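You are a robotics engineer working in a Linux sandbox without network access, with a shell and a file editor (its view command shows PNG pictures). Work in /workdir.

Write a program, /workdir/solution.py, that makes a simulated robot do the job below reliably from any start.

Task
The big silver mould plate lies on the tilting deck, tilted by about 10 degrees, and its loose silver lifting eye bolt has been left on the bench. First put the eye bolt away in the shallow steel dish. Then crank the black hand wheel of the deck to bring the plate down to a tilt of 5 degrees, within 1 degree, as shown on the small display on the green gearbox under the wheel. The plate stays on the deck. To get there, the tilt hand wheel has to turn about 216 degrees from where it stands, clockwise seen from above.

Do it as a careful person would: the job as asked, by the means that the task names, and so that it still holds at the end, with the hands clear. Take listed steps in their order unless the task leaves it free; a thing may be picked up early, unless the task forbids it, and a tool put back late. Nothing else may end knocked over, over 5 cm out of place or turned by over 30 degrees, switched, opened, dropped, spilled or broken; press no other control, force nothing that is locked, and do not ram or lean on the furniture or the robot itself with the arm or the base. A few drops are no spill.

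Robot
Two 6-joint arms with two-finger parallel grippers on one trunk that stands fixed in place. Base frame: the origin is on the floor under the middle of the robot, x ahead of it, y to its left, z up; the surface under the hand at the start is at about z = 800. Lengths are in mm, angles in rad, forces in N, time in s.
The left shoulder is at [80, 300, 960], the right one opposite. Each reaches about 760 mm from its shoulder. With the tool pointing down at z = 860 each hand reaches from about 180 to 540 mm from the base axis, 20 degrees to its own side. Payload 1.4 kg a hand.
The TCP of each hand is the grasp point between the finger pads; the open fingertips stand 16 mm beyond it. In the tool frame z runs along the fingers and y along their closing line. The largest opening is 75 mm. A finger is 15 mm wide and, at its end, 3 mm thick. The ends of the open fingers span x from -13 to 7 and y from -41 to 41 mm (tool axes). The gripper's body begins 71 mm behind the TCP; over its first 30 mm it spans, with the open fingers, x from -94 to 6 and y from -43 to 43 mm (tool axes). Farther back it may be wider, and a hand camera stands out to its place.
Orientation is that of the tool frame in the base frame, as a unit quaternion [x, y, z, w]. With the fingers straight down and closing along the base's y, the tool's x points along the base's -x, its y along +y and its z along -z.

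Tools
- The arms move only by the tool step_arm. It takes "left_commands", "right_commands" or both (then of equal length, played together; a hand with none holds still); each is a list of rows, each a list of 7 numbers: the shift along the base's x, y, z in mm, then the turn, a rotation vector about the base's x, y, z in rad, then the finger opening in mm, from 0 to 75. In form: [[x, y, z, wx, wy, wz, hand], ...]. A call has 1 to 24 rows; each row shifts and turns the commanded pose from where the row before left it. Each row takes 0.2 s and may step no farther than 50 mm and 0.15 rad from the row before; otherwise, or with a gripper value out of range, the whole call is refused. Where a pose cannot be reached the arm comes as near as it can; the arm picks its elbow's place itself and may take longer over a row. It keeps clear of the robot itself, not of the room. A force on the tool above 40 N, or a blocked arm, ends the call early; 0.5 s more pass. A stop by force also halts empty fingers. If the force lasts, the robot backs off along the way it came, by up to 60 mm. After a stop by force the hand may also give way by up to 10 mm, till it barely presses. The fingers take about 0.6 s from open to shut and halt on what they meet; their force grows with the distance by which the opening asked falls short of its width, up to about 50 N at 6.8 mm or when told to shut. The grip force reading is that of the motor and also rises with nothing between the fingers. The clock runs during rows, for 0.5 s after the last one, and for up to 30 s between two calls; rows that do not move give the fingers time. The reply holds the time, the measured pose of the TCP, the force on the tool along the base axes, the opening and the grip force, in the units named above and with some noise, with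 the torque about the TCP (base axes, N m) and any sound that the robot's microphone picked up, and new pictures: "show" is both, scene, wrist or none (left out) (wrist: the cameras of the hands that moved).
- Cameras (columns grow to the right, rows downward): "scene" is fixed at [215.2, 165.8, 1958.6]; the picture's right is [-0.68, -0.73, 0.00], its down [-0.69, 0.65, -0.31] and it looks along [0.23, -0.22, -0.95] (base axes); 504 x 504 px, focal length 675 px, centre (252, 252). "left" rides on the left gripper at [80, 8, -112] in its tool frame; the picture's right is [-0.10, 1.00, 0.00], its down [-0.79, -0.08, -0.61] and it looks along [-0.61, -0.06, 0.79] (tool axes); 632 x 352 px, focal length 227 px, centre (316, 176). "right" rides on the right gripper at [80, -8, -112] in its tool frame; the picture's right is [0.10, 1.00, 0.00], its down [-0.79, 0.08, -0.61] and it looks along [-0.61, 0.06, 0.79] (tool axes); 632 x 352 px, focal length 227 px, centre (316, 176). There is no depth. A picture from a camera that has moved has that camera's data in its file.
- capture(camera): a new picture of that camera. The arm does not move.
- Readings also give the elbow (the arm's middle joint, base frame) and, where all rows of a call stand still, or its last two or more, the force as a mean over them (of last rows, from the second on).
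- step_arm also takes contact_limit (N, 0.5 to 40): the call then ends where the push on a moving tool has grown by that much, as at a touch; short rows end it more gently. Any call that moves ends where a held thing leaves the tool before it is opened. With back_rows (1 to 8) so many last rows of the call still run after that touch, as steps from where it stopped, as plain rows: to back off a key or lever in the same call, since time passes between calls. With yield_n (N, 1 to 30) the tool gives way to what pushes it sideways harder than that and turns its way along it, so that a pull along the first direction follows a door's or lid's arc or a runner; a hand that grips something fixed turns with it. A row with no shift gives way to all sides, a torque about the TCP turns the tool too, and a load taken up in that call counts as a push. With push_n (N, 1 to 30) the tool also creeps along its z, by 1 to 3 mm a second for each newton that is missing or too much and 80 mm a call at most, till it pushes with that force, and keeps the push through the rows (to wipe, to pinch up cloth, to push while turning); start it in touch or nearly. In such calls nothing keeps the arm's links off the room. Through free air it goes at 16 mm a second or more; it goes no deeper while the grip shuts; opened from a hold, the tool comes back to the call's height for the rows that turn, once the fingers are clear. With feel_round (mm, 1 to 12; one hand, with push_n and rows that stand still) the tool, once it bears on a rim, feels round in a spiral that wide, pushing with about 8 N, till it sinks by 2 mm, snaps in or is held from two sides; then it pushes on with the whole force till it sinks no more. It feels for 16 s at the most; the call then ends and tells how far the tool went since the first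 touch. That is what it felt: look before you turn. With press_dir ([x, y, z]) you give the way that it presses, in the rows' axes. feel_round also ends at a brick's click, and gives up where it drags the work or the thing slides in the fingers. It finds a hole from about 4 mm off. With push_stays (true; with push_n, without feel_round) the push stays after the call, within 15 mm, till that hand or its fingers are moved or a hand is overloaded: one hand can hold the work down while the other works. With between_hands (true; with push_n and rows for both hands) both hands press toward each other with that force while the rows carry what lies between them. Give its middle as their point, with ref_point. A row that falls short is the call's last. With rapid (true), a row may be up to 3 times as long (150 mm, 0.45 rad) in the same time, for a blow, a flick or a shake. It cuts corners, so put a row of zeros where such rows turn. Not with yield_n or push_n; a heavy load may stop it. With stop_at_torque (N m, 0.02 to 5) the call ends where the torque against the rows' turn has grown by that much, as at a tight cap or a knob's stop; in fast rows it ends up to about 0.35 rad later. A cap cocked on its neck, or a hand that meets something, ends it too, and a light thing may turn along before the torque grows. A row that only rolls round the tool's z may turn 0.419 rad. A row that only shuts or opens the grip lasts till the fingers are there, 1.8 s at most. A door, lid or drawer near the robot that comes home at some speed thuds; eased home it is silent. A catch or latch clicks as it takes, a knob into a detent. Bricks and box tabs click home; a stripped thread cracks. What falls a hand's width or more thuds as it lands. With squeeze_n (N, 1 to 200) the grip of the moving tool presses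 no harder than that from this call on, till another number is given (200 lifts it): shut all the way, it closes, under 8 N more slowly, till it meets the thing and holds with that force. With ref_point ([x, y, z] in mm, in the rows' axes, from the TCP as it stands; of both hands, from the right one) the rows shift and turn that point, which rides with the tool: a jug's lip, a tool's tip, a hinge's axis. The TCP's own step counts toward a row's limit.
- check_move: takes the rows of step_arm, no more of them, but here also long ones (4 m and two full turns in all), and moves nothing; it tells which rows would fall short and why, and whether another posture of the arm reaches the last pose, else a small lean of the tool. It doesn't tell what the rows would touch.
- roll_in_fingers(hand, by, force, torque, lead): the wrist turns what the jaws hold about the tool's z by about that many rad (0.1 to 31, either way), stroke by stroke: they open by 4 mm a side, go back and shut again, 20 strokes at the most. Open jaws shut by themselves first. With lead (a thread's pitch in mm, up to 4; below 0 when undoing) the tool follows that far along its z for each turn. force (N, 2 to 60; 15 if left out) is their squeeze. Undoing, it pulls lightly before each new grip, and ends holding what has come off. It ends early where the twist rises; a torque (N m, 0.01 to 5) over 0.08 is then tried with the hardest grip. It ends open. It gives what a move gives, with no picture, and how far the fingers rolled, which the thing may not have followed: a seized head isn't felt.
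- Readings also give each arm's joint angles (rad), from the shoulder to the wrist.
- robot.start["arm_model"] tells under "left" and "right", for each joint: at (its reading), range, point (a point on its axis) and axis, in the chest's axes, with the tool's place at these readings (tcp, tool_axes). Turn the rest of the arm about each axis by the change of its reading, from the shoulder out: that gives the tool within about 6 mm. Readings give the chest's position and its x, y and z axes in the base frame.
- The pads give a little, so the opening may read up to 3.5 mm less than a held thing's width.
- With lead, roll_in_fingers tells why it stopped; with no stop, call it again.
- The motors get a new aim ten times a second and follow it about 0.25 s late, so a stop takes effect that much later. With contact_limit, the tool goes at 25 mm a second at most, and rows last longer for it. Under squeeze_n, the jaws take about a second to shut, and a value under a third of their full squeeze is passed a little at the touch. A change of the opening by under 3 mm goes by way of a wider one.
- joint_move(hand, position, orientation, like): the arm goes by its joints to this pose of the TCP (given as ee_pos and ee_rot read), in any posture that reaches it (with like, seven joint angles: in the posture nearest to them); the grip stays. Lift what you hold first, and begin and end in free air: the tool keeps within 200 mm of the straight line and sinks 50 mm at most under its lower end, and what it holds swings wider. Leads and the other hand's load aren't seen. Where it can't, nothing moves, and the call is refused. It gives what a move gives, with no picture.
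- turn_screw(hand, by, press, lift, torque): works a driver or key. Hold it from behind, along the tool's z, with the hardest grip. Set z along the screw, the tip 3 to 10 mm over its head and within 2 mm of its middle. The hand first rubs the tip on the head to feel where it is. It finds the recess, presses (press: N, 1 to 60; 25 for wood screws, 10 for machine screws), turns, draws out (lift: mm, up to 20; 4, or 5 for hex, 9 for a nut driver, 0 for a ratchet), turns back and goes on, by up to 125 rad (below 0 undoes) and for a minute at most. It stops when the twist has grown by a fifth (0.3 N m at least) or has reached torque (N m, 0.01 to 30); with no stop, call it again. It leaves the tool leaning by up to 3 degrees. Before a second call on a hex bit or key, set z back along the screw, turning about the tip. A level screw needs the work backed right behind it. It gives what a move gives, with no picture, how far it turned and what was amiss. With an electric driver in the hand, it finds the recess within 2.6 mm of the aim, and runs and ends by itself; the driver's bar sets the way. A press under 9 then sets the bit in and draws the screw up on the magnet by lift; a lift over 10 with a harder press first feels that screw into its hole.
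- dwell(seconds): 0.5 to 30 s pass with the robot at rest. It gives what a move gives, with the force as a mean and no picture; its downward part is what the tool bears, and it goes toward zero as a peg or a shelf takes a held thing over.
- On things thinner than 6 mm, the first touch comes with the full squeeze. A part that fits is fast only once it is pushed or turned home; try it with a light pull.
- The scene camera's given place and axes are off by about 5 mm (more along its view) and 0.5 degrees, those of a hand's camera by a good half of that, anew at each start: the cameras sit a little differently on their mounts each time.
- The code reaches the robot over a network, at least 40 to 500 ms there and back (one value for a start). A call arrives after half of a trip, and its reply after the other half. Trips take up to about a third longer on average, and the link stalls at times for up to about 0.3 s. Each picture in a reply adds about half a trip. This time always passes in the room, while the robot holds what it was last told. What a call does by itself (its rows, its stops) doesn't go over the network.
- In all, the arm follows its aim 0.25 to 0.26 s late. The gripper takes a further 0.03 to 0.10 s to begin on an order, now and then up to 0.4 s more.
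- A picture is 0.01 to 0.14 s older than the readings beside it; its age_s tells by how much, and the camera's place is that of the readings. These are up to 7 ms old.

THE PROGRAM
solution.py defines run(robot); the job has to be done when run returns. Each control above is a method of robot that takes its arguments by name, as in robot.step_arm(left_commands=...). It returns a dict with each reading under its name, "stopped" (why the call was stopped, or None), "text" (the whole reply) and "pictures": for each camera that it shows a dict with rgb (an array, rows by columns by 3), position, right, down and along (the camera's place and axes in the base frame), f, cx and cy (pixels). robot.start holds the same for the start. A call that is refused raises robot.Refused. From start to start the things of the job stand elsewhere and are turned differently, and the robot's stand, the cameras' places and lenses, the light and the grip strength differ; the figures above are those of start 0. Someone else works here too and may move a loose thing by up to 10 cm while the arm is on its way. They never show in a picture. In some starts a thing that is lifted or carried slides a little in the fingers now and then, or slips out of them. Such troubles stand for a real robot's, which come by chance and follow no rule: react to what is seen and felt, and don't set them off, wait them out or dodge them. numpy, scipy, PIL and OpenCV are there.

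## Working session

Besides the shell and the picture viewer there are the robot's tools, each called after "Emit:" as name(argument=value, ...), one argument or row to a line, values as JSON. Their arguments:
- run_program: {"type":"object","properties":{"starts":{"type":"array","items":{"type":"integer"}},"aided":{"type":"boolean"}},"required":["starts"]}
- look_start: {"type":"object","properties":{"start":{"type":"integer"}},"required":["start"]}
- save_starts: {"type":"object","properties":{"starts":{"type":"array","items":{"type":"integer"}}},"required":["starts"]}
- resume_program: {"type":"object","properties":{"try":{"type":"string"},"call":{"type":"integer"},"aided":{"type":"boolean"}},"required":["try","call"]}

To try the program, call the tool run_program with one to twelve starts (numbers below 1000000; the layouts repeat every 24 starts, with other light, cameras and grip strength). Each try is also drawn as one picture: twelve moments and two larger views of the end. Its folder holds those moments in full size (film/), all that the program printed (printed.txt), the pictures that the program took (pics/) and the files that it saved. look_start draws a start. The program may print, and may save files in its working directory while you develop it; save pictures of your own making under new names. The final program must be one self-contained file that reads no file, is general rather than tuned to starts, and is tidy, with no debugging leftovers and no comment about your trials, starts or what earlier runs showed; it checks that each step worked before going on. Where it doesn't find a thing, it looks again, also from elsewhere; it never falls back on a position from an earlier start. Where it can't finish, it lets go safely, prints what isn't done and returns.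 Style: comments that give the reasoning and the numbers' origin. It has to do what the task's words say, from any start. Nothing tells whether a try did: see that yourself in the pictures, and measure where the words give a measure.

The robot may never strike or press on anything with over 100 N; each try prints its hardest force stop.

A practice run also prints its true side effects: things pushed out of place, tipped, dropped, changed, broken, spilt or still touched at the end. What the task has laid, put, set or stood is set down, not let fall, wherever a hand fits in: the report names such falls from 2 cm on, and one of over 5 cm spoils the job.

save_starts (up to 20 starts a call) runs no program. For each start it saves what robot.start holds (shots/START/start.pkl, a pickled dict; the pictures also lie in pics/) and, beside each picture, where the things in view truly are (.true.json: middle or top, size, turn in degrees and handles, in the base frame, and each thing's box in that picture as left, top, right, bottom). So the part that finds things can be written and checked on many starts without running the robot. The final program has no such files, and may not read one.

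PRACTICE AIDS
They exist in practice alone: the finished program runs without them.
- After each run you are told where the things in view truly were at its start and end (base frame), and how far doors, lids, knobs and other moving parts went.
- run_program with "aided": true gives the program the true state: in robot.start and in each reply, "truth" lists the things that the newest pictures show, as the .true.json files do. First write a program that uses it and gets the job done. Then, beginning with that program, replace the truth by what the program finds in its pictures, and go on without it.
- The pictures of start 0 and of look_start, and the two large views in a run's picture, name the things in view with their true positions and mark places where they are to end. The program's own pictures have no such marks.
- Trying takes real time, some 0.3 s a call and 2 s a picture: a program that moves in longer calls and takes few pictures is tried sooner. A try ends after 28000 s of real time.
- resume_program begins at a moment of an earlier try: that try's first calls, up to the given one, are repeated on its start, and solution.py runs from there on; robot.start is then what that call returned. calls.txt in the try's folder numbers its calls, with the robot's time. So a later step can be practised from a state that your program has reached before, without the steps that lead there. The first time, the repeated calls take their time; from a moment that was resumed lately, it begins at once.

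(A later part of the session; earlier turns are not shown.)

View /workdir/view/repick_a.png

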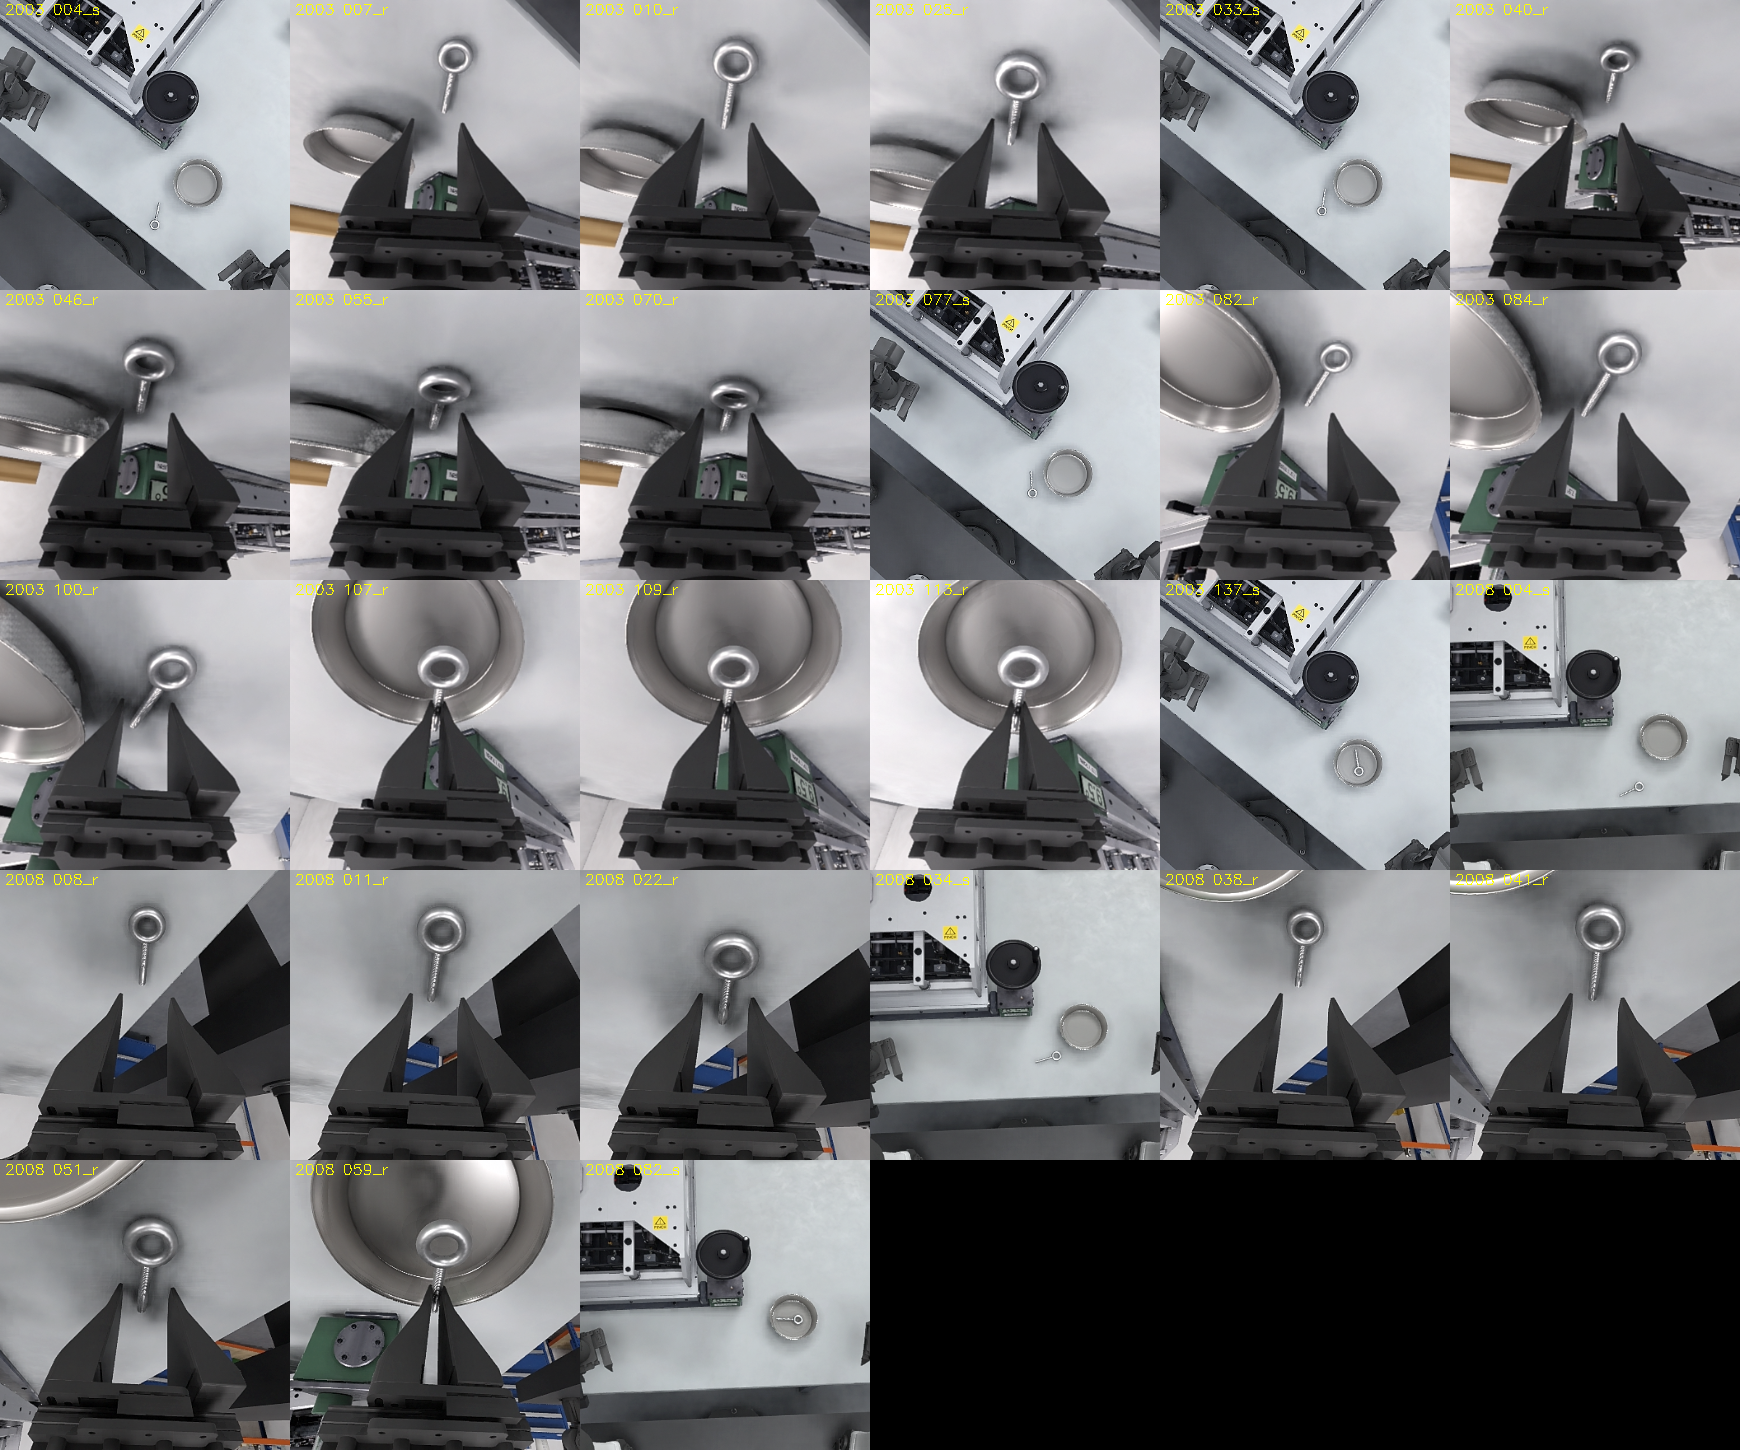

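View /workdir/view/repick_b.png

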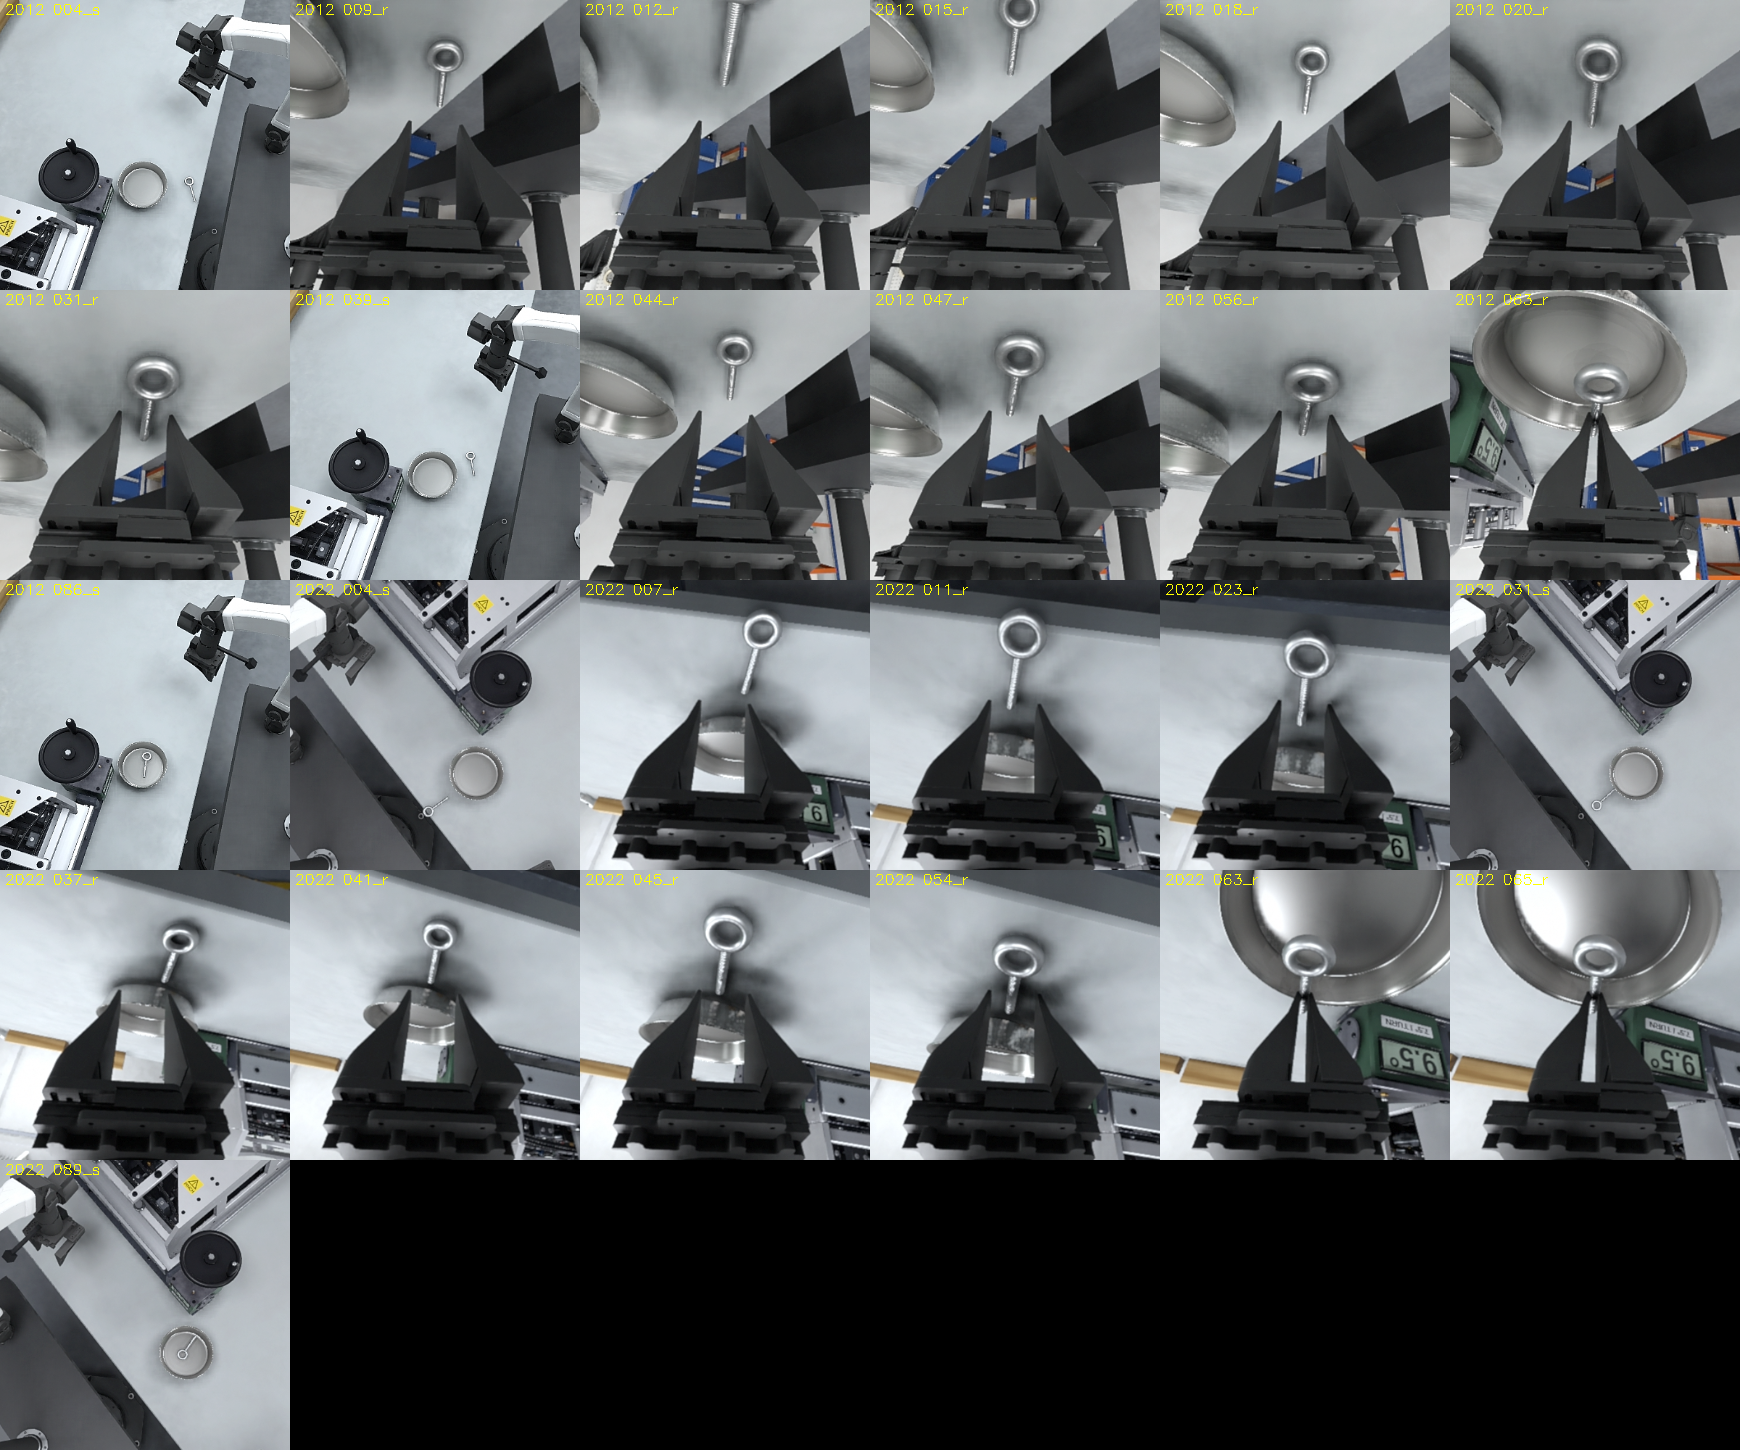

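View /workdir/view/repick_c.png

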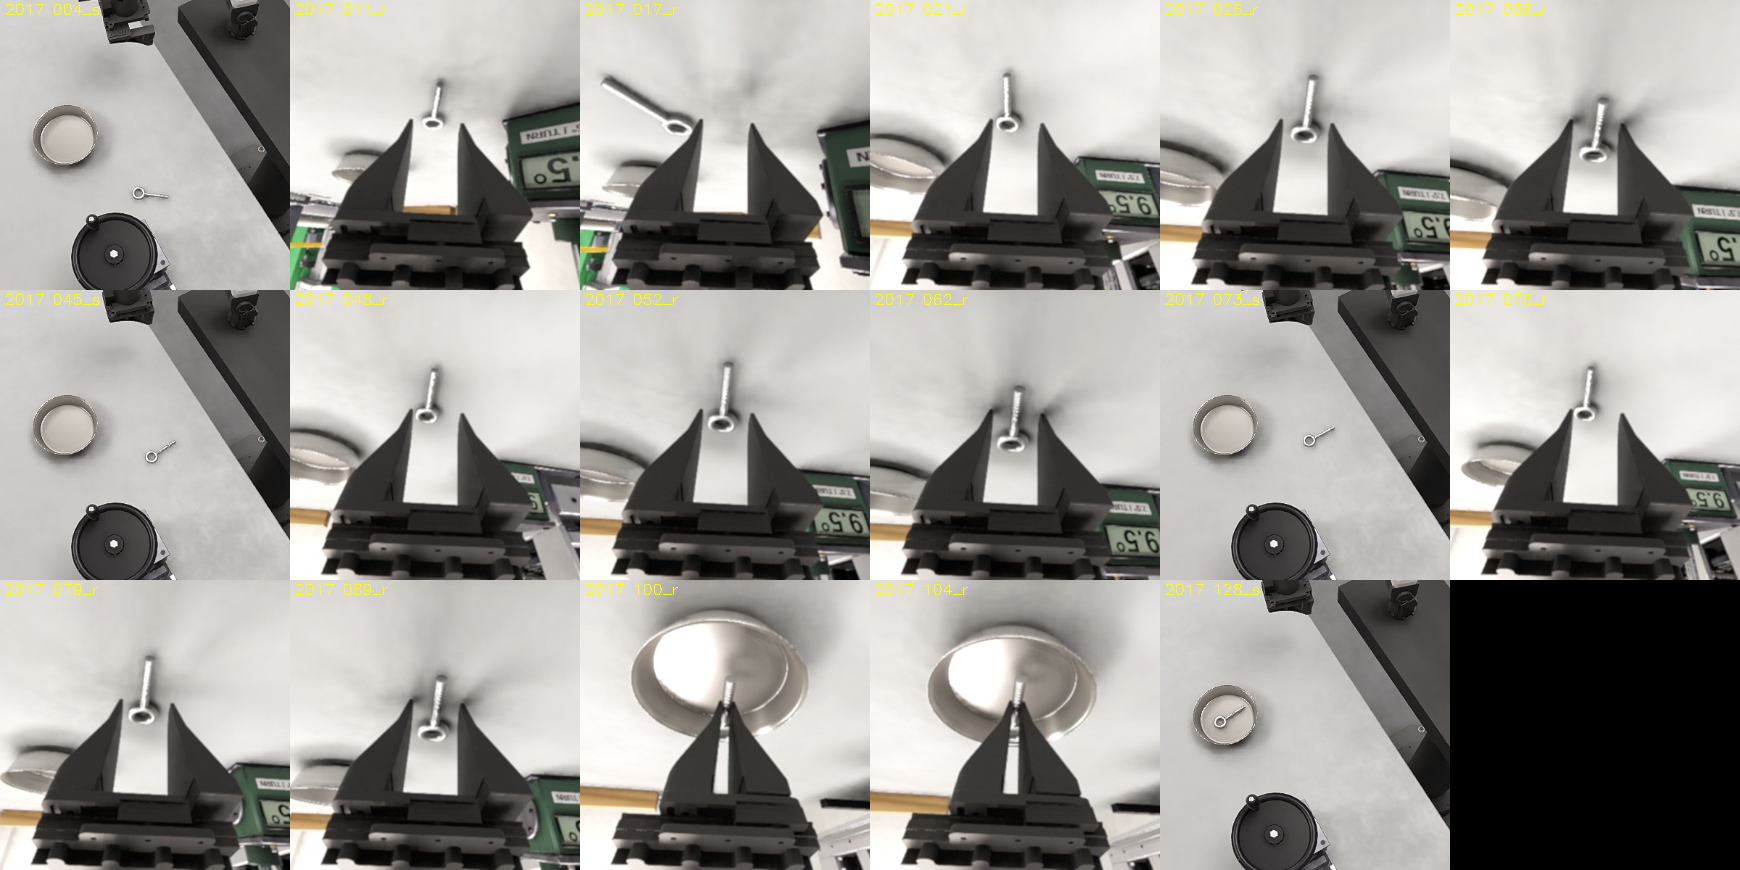

